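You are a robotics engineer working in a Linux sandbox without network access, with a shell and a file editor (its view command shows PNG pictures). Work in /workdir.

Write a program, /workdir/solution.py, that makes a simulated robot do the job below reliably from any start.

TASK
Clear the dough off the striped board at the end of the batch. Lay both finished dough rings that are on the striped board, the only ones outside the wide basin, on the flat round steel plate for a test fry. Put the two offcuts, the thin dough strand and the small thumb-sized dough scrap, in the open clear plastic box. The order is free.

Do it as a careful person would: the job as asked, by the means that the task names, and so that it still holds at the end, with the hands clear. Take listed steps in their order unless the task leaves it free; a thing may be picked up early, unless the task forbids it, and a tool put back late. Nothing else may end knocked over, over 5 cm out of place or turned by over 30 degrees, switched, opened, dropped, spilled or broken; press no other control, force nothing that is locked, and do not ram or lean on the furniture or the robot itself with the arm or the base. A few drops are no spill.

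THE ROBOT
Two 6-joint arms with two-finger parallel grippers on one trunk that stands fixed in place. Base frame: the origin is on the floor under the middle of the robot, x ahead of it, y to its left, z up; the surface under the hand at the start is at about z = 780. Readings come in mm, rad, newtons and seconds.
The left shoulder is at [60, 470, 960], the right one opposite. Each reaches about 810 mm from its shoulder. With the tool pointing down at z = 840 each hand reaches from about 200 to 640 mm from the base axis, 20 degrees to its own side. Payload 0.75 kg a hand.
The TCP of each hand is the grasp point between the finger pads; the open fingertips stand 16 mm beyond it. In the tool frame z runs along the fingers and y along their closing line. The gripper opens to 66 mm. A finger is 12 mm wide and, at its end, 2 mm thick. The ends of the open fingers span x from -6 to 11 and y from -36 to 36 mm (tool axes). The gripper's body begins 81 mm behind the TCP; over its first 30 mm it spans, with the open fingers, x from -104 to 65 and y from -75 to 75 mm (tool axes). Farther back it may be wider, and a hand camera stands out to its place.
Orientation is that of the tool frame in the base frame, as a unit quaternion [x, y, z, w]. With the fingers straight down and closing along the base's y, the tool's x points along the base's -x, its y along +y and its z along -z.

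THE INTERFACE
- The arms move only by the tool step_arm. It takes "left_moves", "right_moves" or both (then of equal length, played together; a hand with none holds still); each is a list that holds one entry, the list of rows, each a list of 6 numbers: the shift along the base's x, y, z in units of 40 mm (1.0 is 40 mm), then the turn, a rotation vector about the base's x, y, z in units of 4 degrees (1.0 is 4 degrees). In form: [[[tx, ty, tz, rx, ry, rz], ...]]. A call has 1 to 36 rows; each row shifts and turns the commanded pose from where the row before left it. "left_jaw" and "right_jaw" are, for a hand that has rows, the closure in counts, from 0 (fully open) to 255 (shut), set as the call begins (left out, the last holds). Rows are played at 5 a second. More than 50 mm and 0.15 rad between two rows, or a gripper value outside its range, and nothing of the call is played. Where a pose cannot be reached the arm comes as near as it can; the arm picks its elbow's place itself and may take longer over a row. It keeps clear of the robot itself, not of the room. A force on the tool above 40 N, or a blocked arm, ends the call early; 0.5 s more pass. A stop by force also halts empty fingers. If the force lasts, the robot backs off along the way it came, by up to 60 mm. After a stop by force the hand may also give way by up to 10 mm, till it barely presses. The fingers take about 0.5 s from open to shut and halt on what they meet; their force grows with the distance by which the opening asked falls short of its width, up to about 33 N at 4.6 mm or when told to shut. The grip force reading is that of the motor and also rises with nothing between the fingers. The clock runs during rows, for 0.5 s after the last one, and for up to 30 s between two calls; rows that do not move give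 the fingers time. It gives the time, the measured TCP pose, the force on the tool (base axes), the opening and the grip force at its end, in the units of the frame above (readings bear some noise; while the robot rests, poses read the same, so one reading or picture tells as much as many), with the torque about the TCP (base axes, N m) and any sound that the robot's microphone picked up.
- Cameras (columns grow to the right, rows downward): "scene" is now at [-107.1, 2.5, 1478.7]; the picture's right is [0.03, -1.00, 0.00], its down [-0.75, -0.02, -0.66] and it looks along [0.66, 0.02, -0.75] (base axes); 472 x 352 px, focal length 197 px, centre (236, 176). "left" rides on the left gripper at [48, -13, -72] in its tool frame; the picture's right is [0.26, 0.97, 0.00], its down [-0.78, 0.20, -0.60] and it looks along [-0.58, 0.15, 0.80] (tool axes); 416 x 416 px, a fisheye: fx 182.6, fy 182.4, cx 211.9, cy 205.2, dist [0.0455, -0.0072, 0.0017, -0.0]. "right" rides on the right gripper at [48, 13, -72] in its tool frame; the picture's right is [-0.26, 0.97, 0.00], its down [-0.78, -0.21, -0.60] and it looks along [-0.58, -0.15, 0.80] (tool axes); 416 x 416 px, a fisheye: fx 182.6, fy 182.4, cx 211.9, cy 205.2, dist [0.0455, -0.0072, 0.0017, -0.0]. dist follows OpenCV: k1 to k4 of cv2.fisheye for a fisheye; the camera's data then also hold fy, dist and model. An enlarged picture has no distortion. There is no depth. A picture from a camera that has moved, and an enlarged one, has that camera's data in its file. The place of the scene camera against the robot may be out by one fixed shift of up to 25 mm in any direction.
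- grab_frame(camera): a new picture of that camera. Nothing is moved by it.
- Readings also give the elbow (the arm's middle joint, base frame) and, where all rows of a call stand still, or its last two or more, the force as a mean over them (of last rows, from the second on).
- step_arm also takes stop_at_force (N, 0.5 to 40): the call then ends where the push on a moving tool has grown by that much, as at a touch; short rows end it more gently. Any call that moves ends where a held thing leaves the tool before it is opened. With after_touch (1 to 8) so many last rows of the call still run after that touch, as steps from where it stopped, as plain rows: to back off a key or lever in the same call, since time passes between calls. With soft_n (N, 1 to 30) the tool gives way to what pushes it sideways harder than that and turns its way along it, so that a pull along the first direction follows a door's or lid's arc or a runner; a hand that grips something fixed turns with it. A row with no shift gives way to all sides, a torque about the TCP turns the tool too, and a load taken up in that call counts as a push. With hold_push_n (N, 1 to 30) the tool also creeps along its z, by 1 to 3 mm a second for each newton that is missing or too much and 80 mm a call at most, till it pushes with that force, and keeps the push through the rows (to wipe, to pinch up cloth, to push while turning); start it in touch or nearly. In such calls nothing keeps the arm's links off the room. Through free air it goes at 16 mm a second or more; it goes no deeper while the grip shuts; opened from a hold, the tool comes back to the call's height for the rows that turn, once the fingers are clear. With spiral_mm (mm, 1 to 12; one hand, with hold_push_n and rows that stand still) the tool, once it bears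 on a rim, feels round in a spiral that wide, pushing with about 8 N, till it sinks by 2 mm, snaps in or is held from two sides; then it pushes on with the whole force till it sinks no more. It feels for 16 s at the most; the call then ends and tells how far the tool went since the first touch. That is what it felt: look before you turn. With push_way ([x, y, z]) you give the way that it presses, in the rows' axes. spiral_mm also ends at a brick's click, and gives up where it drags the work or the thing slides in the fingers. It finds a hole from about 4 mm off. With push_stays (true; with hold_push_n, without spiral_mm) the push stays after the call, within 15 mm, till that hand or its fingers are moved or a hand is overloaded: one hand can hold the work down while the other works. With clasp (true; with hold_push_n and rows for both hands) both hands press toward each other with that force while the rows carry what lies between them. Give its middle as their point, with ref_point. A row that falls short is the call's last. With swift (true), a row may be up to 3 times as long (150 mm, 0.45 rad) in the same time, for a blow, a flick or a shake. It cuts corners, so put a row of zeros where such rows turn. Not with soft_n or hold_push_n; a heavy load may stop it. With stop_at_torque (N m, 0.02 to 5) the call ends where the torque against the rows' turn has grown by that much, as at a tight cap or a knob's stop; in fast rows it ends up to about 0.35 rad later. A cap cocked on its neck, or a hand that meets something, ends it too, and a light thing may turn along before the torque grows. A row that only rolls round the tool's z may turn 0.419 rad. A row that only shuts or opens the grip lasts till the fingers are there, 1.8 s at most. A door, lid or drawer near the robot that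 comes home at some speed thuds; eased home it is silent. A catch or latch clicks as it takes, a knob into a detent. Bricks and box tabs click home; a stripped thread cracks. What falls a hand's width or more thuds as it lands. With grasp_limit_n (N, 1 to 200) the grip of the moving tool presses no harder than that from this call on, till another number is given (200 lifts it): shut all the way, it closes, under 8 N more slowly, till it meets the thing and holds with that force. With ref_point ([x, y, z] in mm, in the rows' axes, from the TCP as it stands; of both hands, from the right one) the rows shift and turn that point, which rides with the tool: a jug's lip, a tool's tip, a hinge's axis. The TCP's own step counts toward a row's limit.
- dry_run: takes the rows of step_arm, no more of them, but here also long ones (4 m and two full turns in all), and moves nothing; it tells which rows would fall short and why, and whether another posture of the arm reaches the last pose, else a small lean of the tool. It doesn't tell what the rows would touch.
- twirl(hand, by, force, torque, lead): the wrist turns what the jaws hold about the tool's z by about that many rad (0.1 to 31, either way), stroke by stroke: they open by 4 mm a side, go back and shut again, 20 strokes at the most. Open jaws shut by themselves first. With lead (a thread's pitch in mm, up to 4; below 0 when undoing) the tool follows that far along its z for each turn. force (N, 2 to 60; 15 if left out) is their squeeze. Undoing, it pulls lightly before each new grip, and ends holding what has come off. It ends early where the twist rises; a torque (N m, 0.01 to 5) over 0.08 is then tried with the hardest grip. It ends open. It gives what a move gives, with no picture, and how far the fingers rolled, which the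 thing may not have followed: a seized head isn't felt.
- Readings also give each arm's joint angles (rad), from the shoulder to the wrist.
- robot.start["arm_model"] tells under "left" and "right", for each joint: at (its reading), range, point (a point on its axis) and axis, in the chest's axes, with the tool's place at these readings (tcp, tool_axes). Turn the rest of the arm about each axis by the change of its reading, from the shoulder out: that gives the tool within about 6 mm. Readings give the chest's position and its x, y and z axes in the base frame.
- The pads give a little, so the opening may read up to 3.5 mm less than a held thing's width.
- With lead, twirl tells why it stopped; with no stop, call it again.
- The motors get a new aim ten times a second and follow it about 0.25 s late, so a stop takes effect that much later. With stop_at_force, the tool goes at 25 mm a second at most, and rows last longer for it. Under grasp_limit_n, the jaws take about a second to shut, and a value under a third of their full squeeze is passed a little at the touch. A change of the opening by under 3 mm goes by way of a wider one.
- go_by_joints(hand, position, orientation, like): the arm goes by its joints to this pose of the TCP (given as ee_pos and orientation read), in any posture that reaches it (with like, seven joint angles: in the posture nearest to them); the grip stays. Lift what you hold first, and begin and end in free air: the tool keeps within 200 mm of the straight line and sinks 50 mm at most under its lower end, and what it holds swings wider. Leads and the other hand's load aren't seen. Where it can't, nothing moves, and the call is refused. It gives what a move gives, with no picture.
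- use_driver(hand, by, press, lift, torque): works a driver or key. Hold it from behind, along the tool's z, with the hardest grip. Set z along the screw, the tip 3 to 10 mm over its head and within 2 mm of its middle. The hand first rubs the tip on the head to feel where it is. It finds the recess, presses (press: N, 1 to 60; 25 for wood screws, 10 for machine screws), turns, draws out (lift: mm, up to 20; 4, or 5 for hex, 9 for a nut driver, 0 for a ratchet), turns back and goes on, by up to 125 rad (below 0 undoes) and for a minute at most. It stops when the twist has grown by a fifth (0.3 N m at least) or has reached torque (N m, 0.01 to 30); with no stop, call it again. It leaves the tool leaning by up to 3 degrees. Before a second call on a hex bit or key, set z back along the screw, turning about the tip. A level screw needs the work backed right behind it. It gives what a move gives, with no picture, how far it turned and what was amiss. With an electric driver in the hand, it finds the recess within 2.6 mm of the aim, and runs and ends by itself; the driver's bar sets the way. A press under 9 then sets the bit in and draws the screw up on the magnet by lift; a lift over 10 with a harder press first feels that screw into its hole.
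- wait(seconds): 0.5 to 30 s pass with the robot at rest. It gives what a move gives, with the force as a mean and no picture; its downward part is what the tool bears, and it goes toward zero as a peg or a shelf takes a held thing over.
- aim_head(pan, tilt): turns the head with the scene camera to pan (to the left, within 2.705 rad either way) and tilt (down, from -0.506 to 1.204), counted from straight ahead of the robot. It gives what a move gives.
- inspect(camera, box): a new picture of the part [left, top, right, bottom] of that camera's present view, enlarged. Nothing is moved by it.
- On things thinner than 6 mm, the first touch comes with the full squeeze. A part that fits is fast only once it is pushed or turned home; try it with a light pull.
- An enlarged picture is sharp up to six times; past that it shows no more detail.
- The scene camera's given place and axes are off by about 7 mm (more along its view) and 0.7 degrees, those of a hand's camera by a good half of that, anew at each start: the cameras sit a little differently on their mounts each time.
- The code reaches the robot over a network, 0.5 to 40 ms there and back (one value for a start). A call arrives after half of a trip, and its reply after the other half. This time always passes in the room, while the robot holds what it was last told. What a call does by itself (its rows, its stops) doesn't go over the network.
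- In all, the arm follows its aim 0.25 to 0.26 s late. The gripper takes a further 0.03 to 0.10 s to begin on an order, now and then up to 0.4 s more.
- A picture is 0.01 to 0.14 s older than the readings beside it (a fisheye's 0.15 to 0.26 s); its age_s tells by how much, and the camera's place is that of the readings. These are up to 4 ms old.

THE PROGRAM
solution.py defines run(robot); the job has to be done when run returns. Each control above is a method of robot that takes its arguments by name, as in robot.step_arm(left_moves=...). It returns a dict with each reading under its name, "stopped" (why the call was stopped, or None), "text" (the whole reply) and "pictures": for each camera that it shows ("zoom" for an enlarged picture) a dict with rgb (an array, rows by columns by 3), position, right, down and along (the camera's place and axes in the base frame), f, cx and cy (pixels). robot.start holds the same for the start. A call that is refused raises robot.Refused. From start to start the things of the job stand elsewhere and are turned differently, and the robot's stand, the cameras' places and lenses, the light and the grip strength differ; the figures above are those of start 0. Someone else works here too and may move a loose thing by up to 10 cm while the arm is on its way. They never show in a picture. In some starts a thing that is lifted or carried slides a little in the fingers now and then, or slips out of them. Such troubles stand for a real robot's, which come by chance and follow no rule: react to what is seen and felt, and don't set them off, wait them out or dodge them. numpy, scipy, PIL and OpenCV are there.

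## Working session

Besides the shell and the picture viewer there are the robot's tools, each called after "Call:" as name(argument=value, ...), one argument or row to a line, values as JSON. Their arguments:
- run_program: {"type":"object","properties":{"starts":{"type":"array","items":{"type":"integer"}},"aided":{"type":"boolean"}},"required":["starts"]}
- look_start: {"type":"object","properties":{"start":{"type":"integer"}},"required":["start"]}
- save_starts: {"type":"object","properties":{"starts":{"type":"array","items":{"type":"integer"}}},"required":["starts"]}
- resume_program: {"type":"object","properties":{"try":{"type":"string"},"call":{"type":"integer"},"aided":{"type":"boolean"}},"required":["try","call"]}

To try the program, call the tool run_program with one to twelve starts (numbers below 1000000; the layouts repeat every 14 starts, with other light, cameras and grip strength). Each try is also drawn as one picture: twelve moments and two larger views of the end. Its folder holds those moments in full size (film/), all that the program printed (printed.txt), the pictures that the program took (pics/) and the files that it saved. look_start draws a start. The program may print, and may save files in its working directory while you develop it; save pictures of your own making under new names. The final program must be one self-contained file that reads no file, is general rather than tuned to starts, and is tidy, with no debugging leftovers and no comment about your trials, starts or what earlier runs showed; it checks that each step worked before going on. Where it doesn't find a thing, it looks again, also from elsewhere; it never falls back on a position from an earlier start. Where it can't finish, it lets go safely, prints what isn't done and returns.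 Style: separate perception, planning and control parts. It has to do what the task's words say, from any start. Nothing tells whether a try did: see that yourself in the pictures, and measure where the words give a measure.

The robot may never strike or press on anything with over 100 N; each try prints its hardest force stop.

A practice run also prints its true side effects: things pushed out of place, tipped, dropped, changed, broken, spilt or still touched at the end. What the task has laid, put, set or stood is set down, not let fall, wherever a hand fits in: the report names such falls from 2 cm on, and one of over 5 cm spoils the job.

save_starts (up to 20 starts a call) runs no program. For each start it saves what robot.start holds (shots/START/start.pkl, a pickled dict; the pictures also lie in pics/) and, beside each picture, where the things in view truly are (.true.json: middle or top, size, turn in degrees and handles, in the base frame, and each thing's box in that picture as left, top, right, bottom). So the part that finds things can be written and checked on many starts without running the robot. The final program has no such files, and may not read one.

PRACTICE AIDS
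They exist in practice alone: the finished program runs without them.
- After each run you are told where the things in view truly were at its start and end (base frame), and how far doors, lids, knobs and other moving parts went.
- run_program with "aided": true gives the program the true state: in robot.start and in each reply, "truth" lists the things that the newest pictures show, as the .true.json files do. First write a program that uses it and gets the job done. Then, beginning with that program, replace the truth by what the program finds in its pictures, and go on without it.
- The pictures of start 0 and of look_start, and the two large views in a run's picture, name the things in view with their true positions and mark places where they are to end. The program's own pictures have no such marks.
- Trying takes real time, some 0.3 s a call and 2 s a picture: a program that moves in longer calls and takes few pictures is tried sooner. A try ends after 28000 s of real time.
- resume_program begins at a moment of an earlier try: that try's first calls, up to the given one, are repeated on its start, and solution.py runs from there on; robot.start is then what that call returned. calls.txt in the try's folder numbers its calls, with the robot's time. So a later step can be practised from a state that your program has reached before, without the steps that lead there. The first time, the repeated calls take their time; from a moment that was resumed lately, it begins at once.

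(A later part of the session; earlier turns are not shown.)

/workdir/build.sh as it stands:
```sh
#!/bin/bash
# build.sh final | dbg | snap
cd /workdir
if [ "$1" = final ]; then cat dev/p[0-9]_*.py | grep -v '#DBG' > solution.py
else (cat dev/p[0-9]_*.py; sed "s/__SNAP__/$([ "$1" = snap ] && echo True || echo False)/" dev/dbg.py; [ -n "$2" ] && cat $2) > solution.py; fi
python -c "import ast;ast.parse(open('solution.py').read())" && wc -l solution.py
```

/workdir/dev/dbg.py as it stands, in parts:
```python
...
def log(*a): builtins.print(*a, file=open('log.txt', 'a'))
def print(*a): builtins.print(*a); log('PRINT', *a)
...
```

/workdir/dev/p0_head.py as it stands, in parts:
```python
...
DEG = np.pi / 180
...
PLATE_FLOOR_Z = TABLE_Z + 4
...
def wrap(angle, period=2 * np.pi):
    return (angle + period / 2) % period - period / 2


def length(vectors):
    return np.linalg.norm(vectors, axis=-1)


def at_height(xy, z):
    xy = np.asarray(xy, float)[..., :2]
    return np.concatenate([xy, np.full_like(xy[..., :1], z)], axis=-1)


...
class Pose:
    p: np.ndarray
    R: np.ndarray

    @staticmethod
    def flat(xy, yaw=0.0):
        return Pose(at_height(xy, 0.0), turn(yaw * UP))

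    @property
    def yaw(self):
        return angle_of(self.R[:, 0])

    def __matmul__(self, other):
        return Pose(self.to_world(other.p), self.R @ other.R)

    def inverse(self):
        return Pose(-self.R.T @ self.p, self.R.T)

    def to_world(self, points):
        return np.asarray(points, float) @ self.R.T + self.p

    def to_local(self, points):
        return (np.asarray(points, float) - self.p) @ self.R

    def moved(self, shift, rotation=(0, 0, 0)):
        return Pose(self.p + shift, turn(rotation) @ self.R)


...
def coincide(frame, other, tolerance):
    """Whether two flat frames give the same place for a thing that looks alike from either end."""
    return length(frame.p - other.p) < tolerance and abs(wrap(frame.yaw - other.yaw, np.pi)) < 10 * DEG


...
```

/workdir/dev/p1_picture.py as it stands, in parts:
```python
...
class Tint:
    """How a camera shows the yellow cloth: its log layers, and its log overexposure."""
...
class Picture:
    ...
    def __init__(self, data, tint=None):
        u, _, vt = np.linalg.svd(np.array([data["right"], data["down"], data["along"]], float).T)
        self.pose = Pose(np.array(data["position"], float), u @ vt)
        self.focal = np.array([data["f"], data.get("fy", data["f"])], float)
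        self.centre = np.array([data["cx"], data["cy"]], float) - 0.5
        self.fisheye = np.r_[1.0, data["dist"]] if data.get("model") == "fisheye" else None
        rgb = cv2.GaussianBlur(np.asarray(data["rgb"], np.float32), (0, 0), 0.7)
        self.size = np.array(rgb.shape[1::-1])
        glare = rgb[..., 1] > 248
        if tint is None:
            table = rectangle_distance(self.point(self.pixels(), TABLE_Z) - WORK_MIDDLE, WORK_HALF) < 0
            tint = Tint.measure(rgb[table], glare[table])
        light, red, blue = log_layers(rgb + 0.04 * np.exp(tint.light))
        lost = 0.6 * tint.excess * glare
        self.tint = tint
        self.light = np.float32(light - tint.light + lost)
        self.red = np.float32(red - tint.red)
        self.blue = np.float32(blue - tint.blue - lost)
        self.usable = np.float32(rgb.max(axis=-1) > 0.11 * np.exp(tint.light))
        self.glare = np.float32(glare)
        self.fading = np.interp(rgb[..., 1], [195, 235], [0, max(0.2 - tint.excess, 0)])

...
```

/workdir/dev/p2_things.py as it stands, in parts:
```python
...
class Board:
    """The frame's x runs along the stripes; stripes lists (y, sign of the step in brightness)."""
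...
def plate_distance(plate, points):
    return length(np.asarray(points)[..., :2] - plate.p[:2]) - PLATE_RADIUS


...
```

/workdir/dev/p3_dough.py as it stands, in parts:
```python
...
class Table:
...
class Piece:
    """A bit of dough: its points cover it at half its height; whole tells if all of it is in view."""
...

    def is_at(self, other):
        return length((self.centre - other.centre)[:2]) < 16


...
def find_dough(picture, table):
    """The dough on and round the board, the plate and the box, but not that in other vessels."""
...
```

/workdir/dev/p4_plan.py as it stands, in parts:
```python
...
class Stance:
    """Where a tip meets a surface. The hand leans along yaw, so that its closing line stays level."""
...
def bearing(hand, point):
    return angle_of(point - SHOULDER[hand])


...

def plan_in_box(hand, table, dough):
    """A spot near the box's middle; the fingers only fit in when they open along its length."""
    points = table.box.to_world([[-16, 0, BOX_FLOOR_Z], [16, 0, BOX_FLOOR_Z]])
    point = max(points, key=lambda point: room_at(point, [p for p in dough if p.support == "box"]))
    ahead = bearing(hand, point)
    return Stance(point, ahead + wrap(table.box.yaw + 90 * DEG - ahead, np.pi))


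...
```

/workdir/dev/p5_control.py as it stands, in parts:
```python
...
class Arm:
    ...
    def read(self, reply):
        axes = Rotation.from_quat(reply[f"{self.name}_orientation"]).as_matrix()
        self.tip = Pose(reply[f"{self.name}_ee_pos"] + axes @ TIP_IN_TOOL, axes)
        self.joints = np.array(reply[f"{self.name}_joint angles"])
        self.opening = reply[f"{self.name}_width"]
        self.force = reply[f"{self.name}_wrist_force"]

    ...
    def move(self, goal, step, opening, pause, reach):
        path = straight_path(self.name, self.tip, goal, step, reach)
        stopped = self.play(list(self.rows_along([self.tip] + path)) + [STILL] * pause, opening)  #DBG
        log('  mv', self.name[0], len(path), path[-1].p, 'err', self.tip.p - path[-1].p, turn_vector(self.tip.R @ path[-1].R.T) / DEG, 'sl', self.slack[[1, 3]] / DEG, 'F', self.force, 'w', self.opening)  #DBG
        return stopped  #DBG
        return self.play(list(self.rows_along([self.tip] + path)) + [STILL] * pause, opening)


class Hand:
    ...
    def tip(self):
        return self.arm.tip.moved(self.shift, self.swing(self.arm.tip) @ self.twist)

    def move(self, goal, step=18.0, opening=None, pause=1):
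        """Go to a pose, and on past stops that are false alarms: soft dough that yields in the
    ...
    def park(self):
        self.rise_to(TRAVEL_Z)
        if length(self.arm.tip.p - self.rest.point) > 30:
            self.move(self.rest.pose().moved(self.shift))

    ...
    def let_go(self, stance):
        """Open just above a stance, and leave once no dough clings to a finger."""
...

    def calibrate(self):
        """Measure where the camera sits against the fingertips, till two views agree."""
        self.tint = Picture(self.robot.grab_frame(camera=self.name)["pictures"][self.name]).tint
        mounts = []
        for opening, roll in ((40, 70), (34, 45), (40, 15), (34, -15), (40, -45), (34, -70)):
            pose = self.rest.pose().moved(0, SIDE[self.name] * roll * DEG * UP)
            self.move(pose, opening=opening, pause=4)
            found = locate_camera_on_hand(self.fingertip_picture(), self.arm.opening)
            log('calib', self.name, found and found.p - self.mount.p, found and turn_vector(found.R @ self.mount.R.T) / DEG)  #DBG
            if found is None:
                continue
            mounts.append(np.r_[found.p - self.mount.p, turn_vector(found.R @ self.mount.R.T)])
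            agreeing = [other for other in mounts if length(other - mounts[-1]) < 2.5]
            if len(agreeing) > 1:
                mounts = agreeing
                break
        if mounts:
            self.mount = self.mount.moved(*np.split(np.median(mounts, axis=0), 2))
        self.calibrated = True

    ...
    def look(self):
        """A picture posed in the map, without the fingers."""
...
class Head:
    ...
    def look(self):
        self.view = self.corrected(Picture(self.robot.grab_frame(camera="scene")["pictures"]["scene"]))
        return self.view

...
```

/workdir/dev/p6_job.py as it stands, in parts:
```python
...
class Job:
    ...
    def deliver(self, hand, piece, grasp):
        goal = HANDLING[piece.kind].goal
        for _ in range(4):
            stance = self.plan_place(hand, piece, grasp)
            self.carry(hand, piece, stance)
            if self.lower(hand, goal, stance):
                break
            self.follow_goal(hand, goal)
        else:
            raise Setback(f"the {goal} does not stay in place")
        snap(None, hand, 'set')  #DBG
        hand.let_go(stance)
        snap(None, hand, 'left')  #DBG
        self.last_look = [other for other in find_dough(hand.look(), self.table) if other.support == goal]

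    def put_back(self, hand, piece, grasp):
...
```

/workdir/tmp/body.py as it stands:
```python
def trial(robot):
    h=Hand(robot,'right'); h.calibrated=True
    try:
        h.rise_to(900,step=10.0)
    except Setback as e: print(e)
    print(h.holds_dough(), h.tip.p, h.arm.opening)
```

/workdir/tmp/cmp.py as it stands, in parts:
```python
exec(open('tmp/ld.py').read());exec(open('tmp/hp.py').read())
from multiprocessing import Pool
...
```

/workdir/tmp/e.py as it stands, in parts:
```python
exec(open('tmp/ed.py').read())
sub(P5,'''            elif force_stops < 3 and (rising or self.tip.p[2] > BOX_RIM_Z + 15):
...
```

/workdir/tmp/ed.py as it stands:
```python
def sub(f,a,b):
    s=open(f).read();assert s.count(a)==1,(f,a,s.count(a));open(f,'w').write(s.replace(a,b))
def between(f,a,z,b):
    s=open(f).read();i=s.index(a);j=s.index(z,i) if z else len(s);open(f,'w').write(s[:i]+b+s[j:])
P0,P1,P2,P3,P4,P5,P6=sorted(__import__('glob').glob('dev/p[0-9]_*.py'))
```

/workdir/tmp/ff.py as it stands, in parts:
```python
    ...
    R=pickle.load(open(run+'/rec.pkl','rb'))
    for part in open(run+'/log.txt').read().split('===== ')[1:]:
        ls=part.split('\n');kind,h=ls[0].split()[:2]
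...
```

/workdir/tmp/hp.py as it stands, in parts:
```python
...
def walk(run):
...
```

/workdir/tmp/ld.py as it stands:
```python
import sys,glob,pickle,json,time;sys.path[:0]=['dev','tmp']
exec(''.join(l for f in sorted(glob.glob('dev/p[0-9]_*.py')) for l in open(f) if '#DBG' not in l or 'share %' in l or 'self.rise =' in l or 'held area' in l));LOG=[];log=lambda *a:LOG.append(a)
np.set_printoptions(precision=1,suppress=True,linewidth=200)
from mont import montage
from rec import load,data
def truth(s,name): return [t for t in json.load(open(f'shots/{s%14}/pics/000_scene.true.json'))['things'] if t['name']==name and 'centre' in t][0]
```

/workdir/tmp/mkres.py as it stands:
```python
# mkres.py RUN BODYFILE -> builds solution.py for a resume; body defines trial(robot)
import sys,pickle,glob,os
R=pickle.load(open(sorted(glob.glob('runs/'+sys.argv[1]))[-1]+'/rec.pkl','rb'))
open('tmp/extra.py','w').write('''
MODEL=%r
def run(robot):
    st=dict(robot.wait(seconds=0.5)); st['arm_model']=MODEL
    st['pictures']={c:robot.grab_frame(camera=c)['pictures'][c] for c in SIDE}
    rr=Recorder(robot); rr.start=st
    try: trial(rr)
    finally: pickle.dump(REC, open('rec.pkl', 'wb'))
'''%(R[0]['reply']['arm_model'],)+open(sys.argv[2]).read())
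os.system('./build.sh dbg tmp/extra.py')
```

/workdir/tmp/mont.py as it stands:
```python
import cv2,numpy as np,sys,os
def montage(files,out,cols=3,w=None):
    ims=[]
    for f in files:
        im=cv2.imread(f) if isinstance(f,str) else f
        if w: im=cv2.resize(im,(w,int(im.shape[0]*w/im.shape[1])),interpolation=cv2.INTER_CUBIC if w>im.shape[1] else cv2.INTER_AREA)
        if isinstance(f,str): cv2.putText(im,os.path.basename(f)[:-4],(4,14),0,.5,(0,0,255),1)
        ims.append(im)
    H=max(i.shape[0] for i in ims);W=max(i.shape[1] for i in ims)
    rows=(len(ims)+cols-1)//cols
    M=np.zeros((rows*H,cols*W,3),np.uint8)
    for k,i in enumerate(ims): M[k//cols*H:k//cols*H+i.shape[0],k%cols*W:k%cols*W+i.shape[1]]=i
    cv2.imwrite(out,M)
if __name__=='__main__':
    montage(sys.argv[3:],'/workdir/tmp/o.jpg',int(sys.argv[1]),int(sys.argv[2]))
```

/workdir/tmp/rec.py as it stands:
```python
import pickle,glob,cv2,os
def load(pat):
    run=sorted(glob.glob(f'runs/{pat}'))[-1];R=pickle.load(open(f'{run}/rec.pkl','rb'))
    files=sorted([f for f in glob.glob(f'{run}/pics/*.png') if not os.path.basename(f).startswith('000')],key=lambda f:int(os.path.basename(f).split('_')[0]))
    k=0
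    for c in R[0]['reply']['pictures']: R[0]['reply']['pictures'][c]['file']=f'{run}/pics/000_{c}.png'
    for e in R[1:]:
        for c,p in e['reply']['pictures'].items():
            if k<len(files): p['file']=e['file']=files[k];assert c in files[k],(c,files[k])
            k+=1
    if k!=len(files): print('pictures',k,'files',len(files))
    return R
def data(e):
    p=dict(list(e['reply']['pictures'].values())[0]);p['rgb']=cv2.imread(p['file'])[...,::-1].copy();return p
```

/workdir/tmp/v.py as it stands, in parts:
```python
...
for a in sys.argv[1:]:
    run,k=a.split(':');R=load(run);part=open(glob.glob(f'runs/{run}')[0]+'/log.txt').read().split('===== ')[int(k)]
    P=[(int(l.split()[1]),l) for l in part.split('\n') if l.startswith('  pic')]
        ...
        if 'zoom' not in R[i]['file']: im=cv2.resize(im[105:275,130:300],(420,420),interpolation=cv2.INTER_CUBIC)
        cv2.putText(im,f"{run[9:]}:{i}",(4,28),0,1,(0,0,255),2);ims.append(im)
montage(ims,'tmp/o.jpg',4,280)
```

View /workdir/tmp/o.jpg

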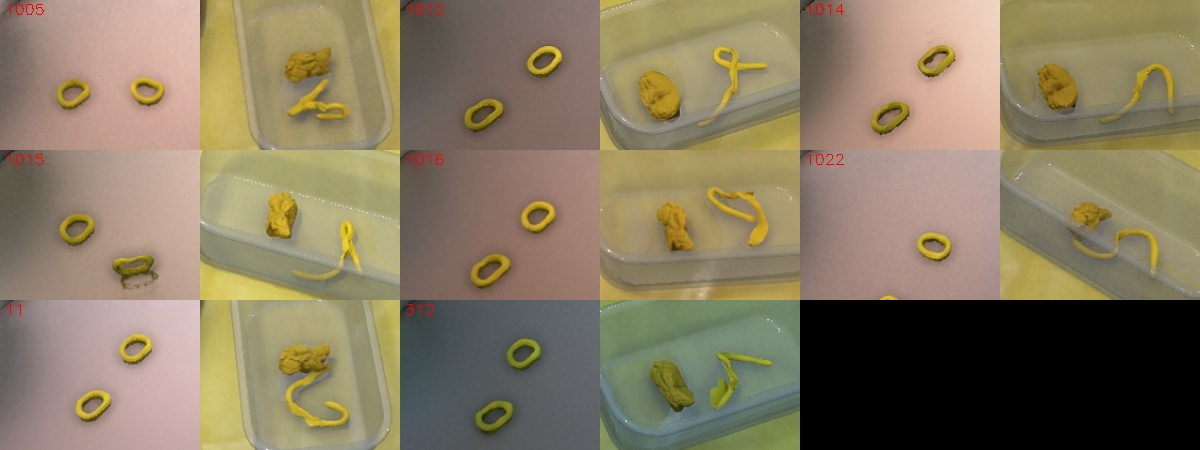

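```bash
cd /workdir && grep -n "=====" runs/058_start1015/log.txt | head -3; python - <<'E'
part=open('runs/058_start1015/log.txt').read().split('===== ')[1]
print('\n'.join(l[:135] for l in part[part.index('at grasp'):].split('\n') if not 'score' in l)[:3800])
E
cat > tmp/v2.py <<'E'
exec(open('tmp/ld.py').read())
ims=[]
for a in sys.argv[1:]:
    run,k=a.split(':');R=load(run);part=open(glob.glob(f'runs/{run}')[0]+'/log.txt').read().split('===== ')[int(k)]
    P=[(int(l.split()[1]),l) for l in part.split('\n') if l.startswith('  pic')]
    ids=[i for i,l in P if 'hold' in l][:3]+[[i for i,l in P if 'left' in l or 'right' in l][-1]]
    for i in ids:
        im=cv2.imread(R[i]['file'])
        if 'zoom' not in R[i]['file']: im=cv2.resize(im[60:230,130:300],(420,420),interpolation=cv2.INTER_CUBIC)
        cv2.putText(im,f"{run[9:]}:{i}",(4,28),0,1,(0,0,255),2);ims.append(im)
montage(ims,'tmp/o.jpg',4,300)
E
python tmp/v2.py 058_start1015:1 058_start1015:2
```

```text
28:===== ring left [498.   77.8 796. ] yaw -52 lean 10 w 22.4
113:===== ring left [418.9  77.  796. ] yaw -58 lean 1 w 24.2
197:===== strand right [481.8 -65.5 796. ] yaw -6 lean 13 w 6.0
at grasp [-0.1 -0.7  0.3] width 21.7
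  mv l 1 [511.9  59.9 798.9] err [-0.1  0.1 -0.7] [0.  0.1 0.2] sl [0.8 0.3] F [-4.8, 6.1, 2.8] w 38.9
  lift 0.1
  jaws 7 17.4 16.6 [494.8  71.7 797.6] [10.7, -10.5, 5.8]
  mv l 4 [507.2  56.4 830.8] err [ 2.8  0.4 -3.5] [ 0.2  0.2 -0. ] sl [-1.1 -0.5] F [-1.8, -0.1, -8.8] w 16.6
  pic 37 ['zoom'] hold
held area 157.5
  mv l 22 [323.3 228.1 830.8] err [ 3.8  1.  12.9] [-0.2 -1.1  0. ] sl [-1.1  0.5] F [11.8, -9.8, -4.7] w 16.6
  pic 39 ['zoom'] hold
held area 142.5
  pic 40 ['scene'] 
again [-0.7 -1.8  0. ] 0.0
  mv l 5 [323.3 228.1 808.8] err [-1.6  1.7 -1.1] [ 0.2 -0.2  0. ] sl [1.1 0.5] F [3.3, -1.4, 8.1] w 16.6
  pic 42 ['scene'] 
again [-1.  -1.2  0. ] 0.0
  mv l 2 [323.3 228.1 797.8] err [-0.6  0.6 -0.6] [ 0.   0.5 -0.2] sl [ 1.1 -0.2] F [-9.9, 7.5, 5.2] w 16.6
  mv l 2 [323.3 228.1 791.8] err [ 0.1 -1.8  0. ] [-0.1 -0.1  0.4] sl [1.1 0.5] F [3.3, -1.5, 7.7] w 16.6
  mv l 1 [323.4 226.4 789.8] err [ 0.2 -0.1 -0.4] [ 0.  0. -0.] sl [1.1 0.5] F [3.1, -2.3, 7.2] w 16.6
  touch 3.6 0.0
  mv l 1 [323.6 226.3 787.4] err [-0.6  0.1  0.5] [ 0.2  0.1 -0.5] sl [1.1 0.5] F [0.1, -1.1, 7.0] w 16.6
  touch 2.1 0.5
  mv l 1 [323.  226.3 785.9] err [-0.3  0.1 -0.2] [-0.1  0.  -0.1] sl [1.1 0.5] F [-1.6, -1.8, 7.7] w 16.6
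  touch -0.1 0.3
  mv l 1 [322.6 226.4 783.7] err [ 0.4 -0.3  1.9] [-0.  -0.1  0. ] sl [1.1 0.5] F [-0.8, 0.3, 13.2] w 16.6
  touch -0.2 2.2
  mv l 1 [323.2 226.1 786.8] err [-1.1  0.8 -1.2] [ 0.2  0.4 -0. ] sl [0.  0.3] F [4.6, -5.4, -6.0] w 16.6
  lift 0.1
  mv l 1 [322.1 226.9 786.9] err [1.5 0.2 2.2] [-0.1 -0.5  0.5] sl [-1.1  0.2] F [6.0, -3.3, -9.6] w 16.6
  lift 3.6
  jaws 200 34.6 34.4 [311.5 242.2 789.8] [6.9, -5.9, -9.9]
  mv l 6 [324.  226.9 823.1] err [ 1.7 -2.8  0.9] [-0.4 -0.1 -0. ] sl [-1.1 -0.5] F [-1.1, 0.6, -11.7] w 34.4
  pic 54 ['zoom'] hold
  jaws 200 50.4 50.3 [314.3 239.3 824.4] [0.8, 0.2, -10.2]
  pic 56 ['zoom'] hold
cling 29.75 0.0
  mv l 4 [326.7 224.  864.1] err [-1.9  0.6 -0.9] [ 0.1 -0.   0.1] sl [-1.1 -0.5] F [0.1, 0.0, -11.0] w 50.3
  pic 58 ['left'] 
  mv l 3 [324.9 224.6 911.4] err [ 0.1 -0.5  1.1] [ 0.  -0.  -0.1] sl [-1.1 -0.5] F [1.0, 0.6, -10.2] w 50.3
  mv l 12 [ 270.  320. 1085.] err [1.4 1.1 0.8] [-0.1 -0.5  0. ] sl [-1.1 -0.5] F [0.0, -1.9, -9.3] w 50.3
  pic 61 ['scene'] 
  pic 62 ['zoom'] 
  share 1.00 118
TABLE [477.9 -42.1] [333.4 236.4] [ 267.4 -203.3] 71 rise 4.5
  pic 63 ['zoom'] 
  pic 64 ['zoom'] 
VIEWS [[('strand', 'board', 543, 1, [481, -72]), ('scrap', 'board', 725, 1, [436, -153]), ('ring', 'board', 270, 1, [419, 77])], [('rin
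```

View /workdir/tmp/o.jpg

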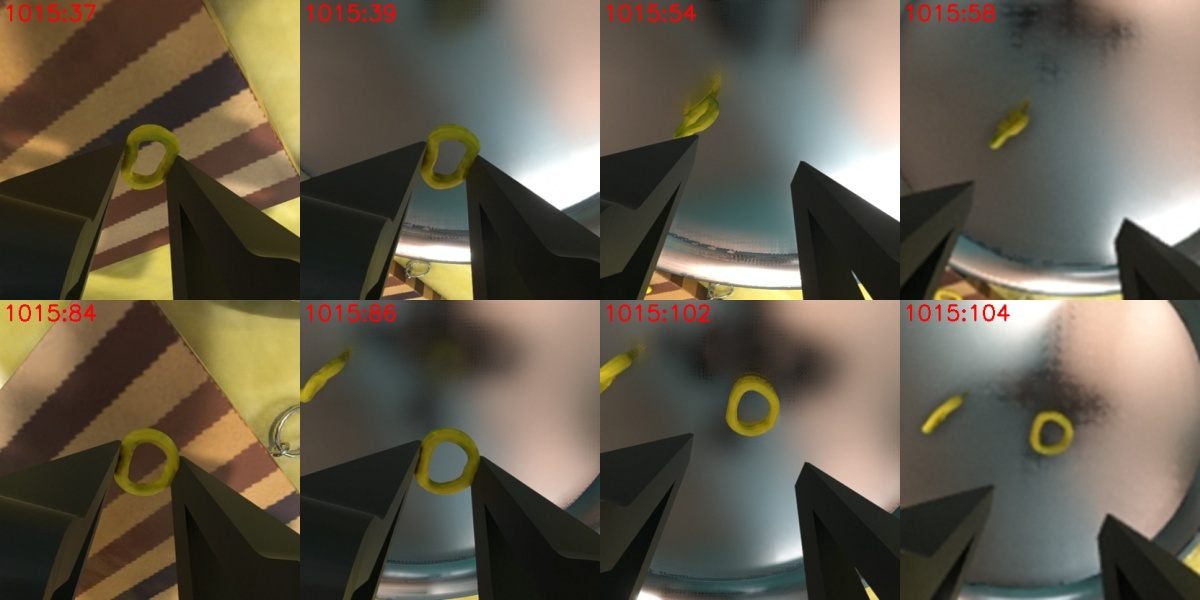

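```bash
cd /workdir && python - <<'E'
exec(open('tmp/ed.py').read())
sub(P0,'''    return length(frame.p - other.p) < tolerance and abs(wrap(frame.yaw - other.yaw, np.pi)) < 10 * DEG
''','''    swing = 60 * abs(wrap(frame.yaw - other.yaw, np.pi))
    return max(length(frame.p - other.p), swing) < tolerance
''')
sub(P3,'''    def is_at(self, other):
''','''    @property
    def crosswise(self):
        """The direction in which the piece is narrowest."""
        return at_height(np.linalg.eigh(np.cov(self.points[:, :2].T))[1][:, 0], 0.0)

    def is_on_edge(self):
        return self.whole and self.area > 80 and np.ptp(self.points @ self.crosswise) < 14

    def is_at(self, other):
''')
sub(P4,'''def plan_in_box(''','''def plan_stroke(stance, ring):
    """The ends of a stroke across a ring on its edge, toward the stance at which it was set down."""
    way = ring.crosswise * (1 if ring.crosswise @ (stance.point - ring.centre) > 0 else -1)
    return [replace(stance, point=at_height(ring.centre + shift * way, ring.floor)) for shift in (-18, 10)]


def plan_in_box(''')
sub(P5,'''    def calibrate(self):
''','''    def stroke(self, start, end):
        """Pass the shut fingers from one stance to another, too high to touch dough that lies flat."""
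        self.move(start.pose(30), step=10.0, opening=5)
        for pose in (start.pose(16), start.pose(10), end.pose(10)):
            self.move(pose, step=4.0)
        self.let_go(end)

    def calibrate(self):
''')
sub(P6,'''        self.last_look = [other for other in find_dough(hand.look(), self.table) if other.support == goal]
''','''        self.look_back(hand, goal)
        if goal == "plate":
            self.lay_flat(hand, stance)

    def look_back(self, hand, goal):
        self.last_look = [piece for piece in find_dough(hand.look(), self.table) if piece.support == goal]
        log('back', goal, [(p.area, int(p.whole), round(float(np.ptp(p.points @ p.crosswise)))) for p in self.last_look])  #DBG

    def lay_flat(self, hand, stance):
        """Tip over a ring that has come to stand on its edge."""
        for _ in range(2):
            ring = next(filter(Piece.is_on_edge, self.last_look), None)
            if ring:
                print("Laying down a ring that stands on its edge.")
                hand.stroke(*plan_stroke(stance, ring))
                self.look_back(hand, "plate")
''')
E
cat > tmp/edge.py <<'E'
exec(open('tmp/ld.py').read());exec(open('tmp/hp.py').read())
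from multiprocessing import Pool
def one(run):
    out=[]
    for i,e,h,T in walk(run):
        if e['name']!='grab_frame' or e['kw']['camera']!=h.name or plate_distance(T.plate,h.tip.p)>-40: continue
        out+=[(round(float(np.ptp(q.points@q.crosswise)),1),q.area,run[5:],i) for q in find_dough(h.look(),T) if q.whole and q.support=='plate']
        if run.endswith('058_start1015') and i==58:
            open('tmp/body.py','w').write(f'''
def trial(robot):
    job=Job(robot);h=job.hands[0];A=np.array
    h.shift,h.twist,h.mount,h.tint=A({h.shift.tolist()}),A({h.twist.tolist()}),Pose(A({h.mount.p.tolist()}),A({h.mount.R.tolist()})),Tint(*{[float(v) for v in vars(h.tint).values()]})
    job.table=Table(Board(Pose.flat({T.board.frame.p.tolist()},90*DEG)),Pose.flat({T.plate.p.tolist()}),Pose.flat({T.box.p.tolist()},{T.box.yaw}))
    p=at_height(h.tip.p,PLATE_FLOOR_Z);job.look_back(h,'plate');job.lay_flat(h,Stance(p,bearing('left',p),10*DEG));h.park();job.head.look()
''')
    return out
with Pool(8) as P: r=sorted(sum(P.map(one,sorted(glob.glob('runs/04[138]_*')+glob.glob('runs/05[138]_*'))),[]))
print(len(r),r[:12],r[-4:])
E
python tmp/edge.py && python tmp/mkres.py 058_start1015 tmp/body.py
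```

```text
141 [(4.4, 95, '048_start309', 100), (5.4, 114, '058_start1015', 104), (8.7, 169, '058_start1015', 58), (11.2, 227, '048_start309', 57), (12.1, 267, '048_start316', 114), (13.6, 188, '048_start313', 101), (13.6, 263, '043_start6', 103), (14.6, 170, '051_start1003', 131), (14.7, 204, '051_start1003', 86), (15.2, 188, '043_start218', 149), (15.7, 128, '051_start1002', 101), (15.9, 156, '051_start1001', 101)] [(21.0, 225, '041_start316', 96), (21.0, 276, '043_start6', 51), (21.1, 238, '053_start1013', 101), (21.6, 235, '041_start6', 94)]
1592 solution.py
```

Call:
resume_program(
  try="058_start1015",
  call=57,
)

```text
start 1015: the program ran to its end; ended at 83 s after 17 calls; force stops 0; side effects: none; picture: runs/059_start1015/film.png
truly, at the start (base frame, mm): dough ring middle [510.0, 60.0, 798.0]; steel plate top [350.0, 220.0, 784.0], turned -90.0 degrees; dough ring middle [430.0, 60.0, 798.0]; dough strand middle [491.0, -90.0, 798.0]; food box middle [276.0, -220.0, 810.0], turned -109.0 degrees; dough scrap middle [448.0, -171.0, 804.0]; steel plate middle [350.0, 220.0, 792.0], turned -90.0 degrees; striped board middle [490.0, -57.0, 788.0], turned -90.0 degrees; pail lid middle [550.0, 470.0, 1048.0], turned -90.0 degrees; white pail middle [550.0, 470.0, 916.0], turned -90.0 degrees; lid middle [350.0, -520.0, 798.0], turned -90.0 degrees; pail handle middle [486.0, 552.0, 982.0], turned to -0.0 degrees (shut 0.0, open 200.0)
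truly, at the end (base frame, mm): dough ring middle [330.0, 201.0, 786.0]; steel plate top [350.0, 220.0, 784.0], turned -90.0 degrees; dough ring middle [430.0, 60.0, 798.0]; dough strand middle [491.0, -90.0, 798.0]; food box middle [276.0, -220.0, 810.0], turned -109.0 degrees; dough scrap middle [448.0, -171.0, 804.0]; pail lid middle [550.0, 470.0, 1048.0], turned -90.0 degrees; pail handle middle [486.0, 552.0, 982.0], turned to -0.0 degrees (shut 0.0, open 200.0); steel plate middle [350.0, 220.0, 792.0], turned -90.0 degrees; lid middle [350.0, -520.0, 798.0], turned -90.0 degrees; white pail middle [550.0, 470.0, 916.0], turned -90.0 degrees; hanging ring middle [487.0, 105.0, 785.0], turned to -0.4 degrees (shut -1.0, open 100.0)
truly, parts that move: pail handle turns from 0 (shut) to 200 (open) degrees: -0 at the start, -0 to -0 on the way, -0 at the end; hanging ring turns from -1 (shut) to 100 (open) degrees: -0.4 at the start, -0.4 to -0.4 on the way, -0.4 at the end
Laying down a ring that stands on its edge.
```

```bash
cd /workdir && cut -c1-130 runs/059_start1015/log.txt; ls runs/059_start1015/pics/*.png | tail
```

```text
  pic 2 ['left'] 
back plate [(158, 1, 7)]
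PRINT Laying down a ring that stands on its edge.
  mv l 7 [307.3 188.5 815.3] err [ 2.7 -1.9  6.9] [-0.9 -0.7  0.2] sl [ 1.1 -0.5] F [-6.8, 9.6, 3.4] w 5.5
  mv l 6 [307.3 188.5 801.3] err [-0.7  1.1 -0.9] [ 0.  -0.1 -0.3] sl [1.1 0.5] F [2.5, -2.0, 6.6] w 5.5
  mv l 2 [307.3 188.5 795.3] err [ 1.6 -1.5 -0.5] [0.2 0.1 0.2] sl [ 1.1 -0.4] F [-5.3, 6.7, 4.0] w 5.5
  mv l 7 [333.9 197.2 795.3] err [-1.3  0.7  0. ] [ 0.1  0.2 -0. ] sl [ 1.1 -0.5] F [-11.4, 8.8, 2.3] w 5.5
  jaws 200 23.5 23.7 [320.6 212.8 795. ] [-7.8, 7.5, 2.0]
  mv l 6 [333.  197.5 829.3] err [ 1.3 -1.6  2.3] [-0.3 -0.1  0.1] sl [-1.1 -0.5] F [2.9, -4.3, -9.0] w 23.7
  pic 9 ['zoom'] hold
  mv l 4 [334.3 196.  870.3] err [-0.4  1.8 -1.5] [-0.1 -0.1 -0. ] sl [-1.1 -0.5] F [-1.2, -1.3, -11.1] w 23.7
  pic 11 ['left'] 
back plate [(209, 1, 18)]
  mv l 3 [333.9 197.7 911.4] err [ 0.4 -0.5  1. ] [-0.1  0.1 -0. ] sl [-1.1 -0.5] F [1.2, 0.7, -11.7] w 23.7
  mv l 13 [ 270.  320. 1085.] err [ 0.  -0.9  3.4] [-0.2 -0.8 -0.3] sl [-1.1 -0.5] F [-0.5, -1.7, -9.1] w 23.7
  pic 14 ['scene'] 
runs/059_start1015/pics/069_left.png
runs/059_start1015/pics/070_right.png
runs/059_start1015/pics/073_left.png
runs/059_start1015/pics/082_zoom.png
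runs/059_start1015/pics/084_left.png
runs/059_start1015/pics/088_scene.png
```

```bash
cd /workdir && python - <<'E'
exec(open('tmp/ed.py').read())
sub(P3,"self.crosswise) < 14","self.crosswise) < 13")
E
./build.sh final && awk 'length>108{print FNR": "length}' solution.py; grep -n -E "log\(|snap\(|DBG|truth|open\(|pickle|\.tag" solution.py | grep -v "np.log("; grep -n "print(" solution.py; cp solution.py tmp/final_a.py; cat tmp/end.py
```

```text
1508 solution.py
1155:            print(f"Freeing dough that clings to the {self.name} hand.")
1481:                print("Laying down a ring that stands on its edge.")
1506:            print(f"Setback: {reason}")
1508:        print(f"Not done: a dough {kind} is not seen at the {HANDLING[kind].goal}.")
# last plate and box close-ups of each run
exec(open('tmp/ld.py').read())
ims=[]
for run in sorted(glob.glob('runs/'+sys.argv[1])):
    Z=sorted(glob.glob(run+'/pics/*_zoom.png'),key=lambda f:int(f.split('/')[-1].split('_')[0]))[-2:]
    row=[]
    for f in Z:
        im=cv2.imread(f);h,w=im.shape[:2];row.append(cv2.resize(im[h//2-h//5:h//2+h//5,w//2-w//5:w//2+w//5],(200,150)))
    im=np.hstack(row);cv2.putText(im,run.split('start')[1],(4,14),0,.5,(0,0,255),1);ims.append(im)
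montage(ims,'tmp/o.jpg',3)
```

Call:
run_program(
  starts=[2000,2001,2002,2003,2004,2005,2006],
)

```text
start 2000: the program ran to its end; ended at 216 s after 185 calls; force stops 0; side effects: none; picture: runs/060_start2000/film.png
truly, at the start (base frame, mm): dough ring middle [510.0, 60.0, 798.0]; steel plate top [350.0, 220.0, 784.0], turned -90.0 degrees; dough ring middle [430.0, 60.0, 798.0]; dough strand middle [491.0, -90.0, 798.0]; food box middle [297.0, -184.0, 810.0], turned -67.0 degrees; dough scrap middle [448.0, -171.0, 804.0]; steel plate middle [350.0, 220.0, 792.0], turned -90.0 degrees; striped board middle [490.0, -57.0, 788.0], turned -90.0 degrees; pail lid middle [551.0, 469.0, 1048.0], turned -90.0 degrees; white pail middle [551.0, 469.0, 916.0], turned -90.0 degrees; pail handle middle [486.0, 552.0, 982.0], turned to -0.0 degrees (shut 0.0, open 200.0)
truly, at the end (base frame, mm): dough ring middle [318.0, 223.0, 786.0]; steel plate top [350.0, 220.0, 784.0], turned -90.0 degrees; dough ring middle [368.0, 232.0, 786.0]; dough strand middle [298.0, -206.0, 786.0]; food box middle [297.0, -184.0, 810.0], turned -67.0 degrees; dough scrap middle [287.0, -167.0, 794.0]; pail lid middle [551.0, 469.0, 1048.0], turned -90.0 degrees; pail handle middle [486.0, 552.0, 982.0], turned to -0.0 degrees (shut 0.0, open 200.0); steel plate middle [350.0, 220.0, 792.0], turned -90.0 degrees; lid middle [350.0, -520.0, 798.0], turned -90.0 degrees; white pail middle [551.0, 469.0, 916.0], turned -90.0 degrees; hanging ring middle [487.0, 105.0, 785.0], turned to -0.4 degrees (shut -1.0, open 100.0)
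truly, parts that move: pail handle turns from 0 (shut) to 200 (open) degrees: -0 at the start, -0 to -0 on the way, -0 at the end; hanging ring turns from -1 (shut) to 100 (open) degrees: -0.4 at the start, -0.4 to -0.4 on the way, -0.4 at the end

start 2001: the program ran to its end; ended at 456 s after 371 calls; force stops 0; side effects: none; picture: runs/060_start2001/film.png
truly, at the start (base frame, mm): steel plate top [400.0, 170.0, 784.0], turned -90.0 degrees; dough strand middle [541.0, -140.0, 798.0]; food box middle [319.0, -135.0, 810.0], turned -143.0 degrees; dough scrap middle [498.0, -221.0, 804.0]; steel plate middle [400.0, 170.0, 792.0], turned -90.0 degrees; striped board middle [540.0, -107.0, 788.0], turned -90.0 degrees; pail lid middle [600.0, 420.0, 1048.0], turned -90.0 degrees; pail handle middle [536.0, 502.0, 982.0], turned to -0.0 degrees (shut 0.0, open 200.0); white pail middle [600.0, 420.0, 916.0], turned -90.0 degrees
truly, at the end (base frame, mm): steel plate top [400.0, 170.0, 784.0], turned -90.0 degrees; dough ring middle [464.0, -7.0, 803.0]; dough strand middle [308.0, -146.0, 787.0]; food box middle [319.0, -135.0, 810.0], turned -143.0 degrees; dough scrap middle [332.0, -127.0, 795.0]; pail lid middle [600.0, 420.0, 1048.0], turned -90.0 degrees; steel plate middle [400.0, 170.0, 792.0], turned -90.0 degrees; bottle cap middle [340.0, 700.0, 1028.0], turned -90.0 degrees; lid middle [400.0, -570.0, 798.0], turned -90.0 degrees; white pail middle [600.0, 420.0, 916.0], turned -90.0 degrees
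truly, parts that move: pail handle turns from 0 (shut) to 200 (open) degrees: -0 at the start, -0 to -0 on the way, -0 at the end; hanging ring turns from -1 (shut) to 100 (open) degrees: -0.4 at the start, -0.4 to -0.4 on the way, -0.4 at the end
Setback: the ring is not in the fingers
Setback: the ring is not in the fingers
Setback: the ring is not in the fingers
Setback: the ring is not in the fingers
Setback: the ring is not in the fingers
Setback: the ring is not in the fingers
Setback: the ring is not in the fingers
Setback: the ring is not in the fingers
Setback: too many tries with the ring
Not done: a dough ring is not seen at the plate.

start 2002: the program ran to its end; ended at 242 s after 204 calls; force stops 0; side effects: none; picture: runs/060_start2002/film.png
truly, at the start (base frame, mm): dough ring middle [560.0, -40.0, 798.0]; steel plate top [400.0, 120.0, 784.0], turned -90.0 degrees; dough ring middle [480.0, -40.0, 798.0]; dough strand middle [541.0, -190.0, 798.0]; food box middle [318.0, -309.0, 810.0], turned 50.0 degrees; dough scrap middle [498.0, -271.0, 804.0]; steel plate middle [400.0, 120.0, 792.0], turned -90.0 degrees; striped board middle [540.0, -157.0, 788.0], turned -90.0 degrees; pail lid middle [600.0, 370.0, 1048.0], turned -90.0 degrees; white pail middle [600.0, 370.0, 916.0], turned -90.0 degrees
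truly, at the end (base frame, mm): dough ring middle [384.0, 95.0, 786.0]; steel plate top [400.0, 120.0, 784.0], turned -90.0 degrees; dough ring middle [413.0, 150.0, 786.0]; dough strand middle [294.0, -337.0, 787.0]; food box middle [316.0, -311.0, 810.0], turned 51.0 degrees; dough scrap middle [328.0, -302.0, 793.0]; pail handle middle [536.0, 452.0, 982.0], turned to -0.0 degrees (shut 0.0, open 200.0); pail lid middle [600.0, 370.0, 1048.0], turned -90.0 degrees; bottle cap middle [340.0, 650.0, 1028.0], turned -90.0 degrees; white pail middle [600.0, 370.0, 916.0], turned -90.0 degrees; steel plate middle [400.0, 120.0, 792.0], turned -90.0 degrees; green water bottle middle [340.0, 650.0, 907.0], turned -90.0 degrees; striped board middle [540.0, -157.0, 788.0], turned -90.0 degrees; lid middle [400.0, -620.0, 798.0], turned -90.0 degrees
truly, parts that move: pail handle turns from 0 (shut) to 200 (open) degrees: -0 at the start, -0 to -0 on the way, -0 at the end; hanging ring turns from -1 (shut) to 100 (open) degrees: -0.4 at the start, -0.4 to -0.4 on the way, -0.4 at the end
Freeing dough that clings to the right hand.

start 2003: the program ran to its end; ended at 219 s after 191 calls; force stops 0; side effects: none; picture: runs/060_start2003/film.png
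truly, at the start (base frame, mm): steel plate top [350.0, 220.0, 784.0], turned -90.0 degrees; dough ring middle [430.0, 60.0, 798.0]; dough strand middle [491.0, -90.0, 798.0]; food box middle [279.0, -181.0, 810.0], turned -13.0 degrees; dough scrap middle [448.0, -171.0, 804.0]; striped board middle [490.0, -57.0, 788.0], turned -90.0 degrees; steel plate middle [350.0, 220.0, 792.0], turned -90.0 degrees; lid middle [350.0, -520.0, 798.0], turned -90.0 degrees
truly, at the end (base frame, mm): dough ring middle [311.0, 216.0, 786.0]; steel plate top [350.0, 220.0, 784.0], turned -90.0 degrees; dough ring middle [367.0, 226.0, 786.0]; dough strand middle [293.0, -186.0, 787.0]; food box middle [279.0, -181.0, 810.0], turned -13.0 degrees; dough scrap middle [262.0, -176.0, 793.0]; pail lid middle [551.0, 469.0, 1048.0], turned -90.0 degrees; pail handle middle [486.0, 552.0, 982.0], turned to -0.0 degrees (shut 0.0, open 200.0); steel plate middle [350.0, 220.0, 792.0], turned -90.0 degrees; lid middle [350.0, -520.0, 798.0], turned -90.0 degrees; white pail middle [551.0, 469.0, 916.0], turned -90.0 degrees
truly, parts that move: pail handle turns from 0 (shut) to 200 (open) degrees: -0 at the start, -0 to -0 on the way, -0 at the end; hanging ring turns from -1 (shut) to 100 (open) degrees: -0.4 at the start, -0.4 to -0.4 on the way, -0.4 at the end

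start 2004: the program ran to its end; ended at 224 s after 191 calls; force stops 0; side effects: none; picture: runs/060_start2004/film.png
truly, at the start (base frame, mm): steel plate top [400.0, 120.0, 784.0], turned -90.0 degrees; dough ring middle [480.0, -40.0, 798.0]; dough strand middle [541.0, -190.0, 798.0]; food box middle [327.0, -130.0, 810.0], turned -96.0 degrees; dough scrap middle [498.0, -271.0, 804.0]; steel plate middle [400.0, 120.0, 792.0], turned -90.0 degrees; pail lid middle [601.0, 369.0, 1048.0], turned -90.0 degrees; pail handle middle [536.0, 452.0, 982.0], turned to -0.0 degrees (shut 0.0, open 200.0); striped board middle [540.0, -157.0, 788.0], turned -90.0 degrees; white pail middle [601.0, 369.0, 916.0], turned -90.0 degrees
truly, at the end (base frame, mm): dough ring middle [392.0, 97.0, 786.0]; steel plate top [400.0, 120.0, 784.0], turned -90.0 degrees; dough ring middle [396.0, 154.0, 786.0]; dough strand middle [322.0, -151.0, 786.0]; food box middle [327.0, -131.0, 810.0], turned -96.0 degrees; dough scrap middle [331.0, -121.0, 793.0]; pail handle middle [536.0, 452.0, 982.0], turned to -0.0 degrees (shut 0.0, open 200.0); pail lid middle [601.0, 369.0, 1048.0], turned -90.0 degrees; bottle cap middle [340.0, 650.0, 1028.0], turned -90.0 degrees; white pail middle [601.0, 369.0, 916.0], turned -90.0 degrees; steel plate middle [400.0, 120.0, 792.0], turned -90.0 degrees; green water bottle middle [340.0, 650.0, 907.0], turned -90.0 degrees; striped board middle [539.0, -157.0, 788.0], turned -90.0 degrees; lid middle [400.0, -620.0, 798.0], turned -90.0 degrees
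truly, parts that move: pail handle turns from 0 (shut) to 200 (open) degrees: -0 at the start, -0 to -0 on the way, -0 at the end; hanging ring turns from -1 (shut) to 100 (open) degrees: -0.4 at the start, -0.4 to -0.4 on the way, -0.4 at the end

start 2005: the program ran to its end; ended at 213 s after 189 calls; force stops 0; side effects: none; picture: runs/060_start2005/film.png
truly, at the start (base frame, mm): dough ring middle [510.0, 60.0, 798.0]; steel plate top [350.0, 220.0, 784.0], turned -90.0 degrees; dough ring middle [430.0, 60.0, 798.0]; dough strand middle [491.0, -90.0, 798.0]; food box middle [287.0, -195.0, 810.0], turned -104.0 degrees; dough scrap middle [448.0, -171.0, 804.0]; steel plate middle [350.0, 220.0, 792.0], turned -90.0 degrees; striped board middle [490.0, -57.0, 788.0], turned -90.0 degrees; pail lid middle [551.0, 469.0, 1048.0], turned -90.0 degrees; white pail middle [551.0, 469.0, 916.0], turned -90.0 degrees; pail handle middle [486.0, 552.0, 982.0], turned to -0.0 degrees (shut 0.0, open 200.0); lid middle [350.0, -520.0, 798.0], turned -90.0 degrees
truly, at the end (base frame, mm): dough ring middle [323.0, 222.0, 787.0]; steel plate top [350.0, 220.0, 784.0], turned -90.0 degrees; dough ring middle [377.0, 221.0, 786.0]; dough strand middle [280.0, -210.0, 787.0]; food box middle [287.0, -195.0, 810.0], turned -104.0 degrees; dough scrap middle [293.0, -179.0, 794.0]; pail lid middle [551.0, 469.0, 1048.0], turned -90.0 degrees; pail handle middle [486.0, 552.0, 982.0], turned to -0.0 degrees (shut 0.0, open 200.0); steel plate middle [350.0, 220.0, 792.0], turned -90.0 degrees; lid middle [350.0, -520.0, 798.0], turned -90.0 degrees; white pail middle [551.0, 469.0, 916.0], turned -90.0 degrees; hanging ring middle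 [487.0, 105.0, 785.0], turned to -0.4 degrees (shut -1.0, open 100.0)
truly, parts that move: pail handle turns from 0 (shut) to 200 (open) degrees: -0 at the start, -0 to -0 on the way, -0 at the end; hanging ring turns from -1 (shut) to 100 (open) degrees: -0.4 at the start, -0.5 to -0.4 on the way, -0.4 at the end

start 2006: the program ran to its end; ended at 233 s after 205 calls; force stops 0; side effects: none; picture: runs/060_start2006/film.png
truly, at the start (base frame, mm): dough ring middle [510.0, 60.0, 798.0]; steel plate top [350.0, 220.0, 784.0], turned -90.0 degrees; dough ring middle [430.0, 60.0, 798.0]; dough strand middle [491.0, -90.0, 798.0]; food box middle [264.0, -160.0, 810.0], turned 109.0 degrees; dough scrap middle [448.0, -171.0, 804.0]; striped board middle [490.0, -57.0, 788.0], turned -90.0 degrees; steel plate middle [350.0, 220.0, 792.0], turned -90.0 degrees; pail lid middle [550.0, 470.0, 1048.0], turned -90.0 degrees; white pail middle [550.0, 470.0, 916.0], turned -90.0 degrees; pail handle middle [486.0, 552.0, 982.0], turned to -0.0 degrees (shut 0.0, open 200.0)
truly, at the end (base frame, mm): dough ring middle [324.0, 225.0, 786.0]; steel plate top [350.0, 220.0, 784.0], turned -90.0 degrees; dough ring middle [375.0, 215.0, 786.0]; dough strand middle [264.0, -169.0, 787.0]; food box middle [263.0, -155.0, 810.0], turned 109.0 degrees; dough scrap middle [257.0, -136.0, 793.0]; pail lid middle [550.0, 470.0, 1048.0], turned -90.0 degrees; pail handle middle [486.0, 552.0, 982.0], turned to -0.0 degrees (shut 0.0, open 200.0); steel plate middle [350.0, 220.0, 792.0], turned -90.0 degrees; lid middle [350.0, -520.0, 798.0], turned -90.0 degrees; white pail middle [550.0, 470.0, 916.0], turned -90.0 degrees; hanging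 ring middle [487.0, 105.0, 785.0], turned to -0.4 degrees (shut -1.0, open 100.0)
truly, parts that move: pail handle turns from 0 (shut) to 200 (open) degrees: -0 at the start, -0 to -0 on the way, -0 at the end; hanging ring turns from -1 (shut) to 100 (open) degrees: -0.4 at the start, -0.4 to -0.4 on the way, -0.4 at the end
Freeing dough that clings to the right hand.
```

```bash
cd /workdir && cat > tmp/v3.py <<'E'
# close-ups of the hand cameras in a final-build run
exec(open('tmp/ld.py').read())
run=glob.glob('runs/'+sys.argv[1])[0];ims=[]
F=sorted(glob.glob(run+'/pics/*.png'),key=lambda f:int(f.split('/')[-1].split('_')[0]))
hand=lambda f:'zoom' in f and json.load(open(f[:-3]+'json'))['position'][2]<1100
for k,f in enumerate(F[:-1]):
    if 'scene' in f and hand(F[k+1]) and 'zoom' not in F[k-1] and 'scene' not in F[k-1]:
        for g in (F[k-1],F[k+1]):
            im=cv2.imread(g)
            if 'zoom' not in g: im=im[105:255,140:290]
            im=cv2.resize(im,(240,240),interpolation=cv2.INTER_CUBIC);cv2.putText(im,g.split('/')[-1][:-4],(4,16),0,.6,(0,0,255),1);ims.append(im)
montage(ims[int(sys.argv[2]):int(sys.argv[3])],'tmp/o.jpg',6)
E
python tmp/v3.py 060_start2001 0 18
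```

```text
(no output)
```

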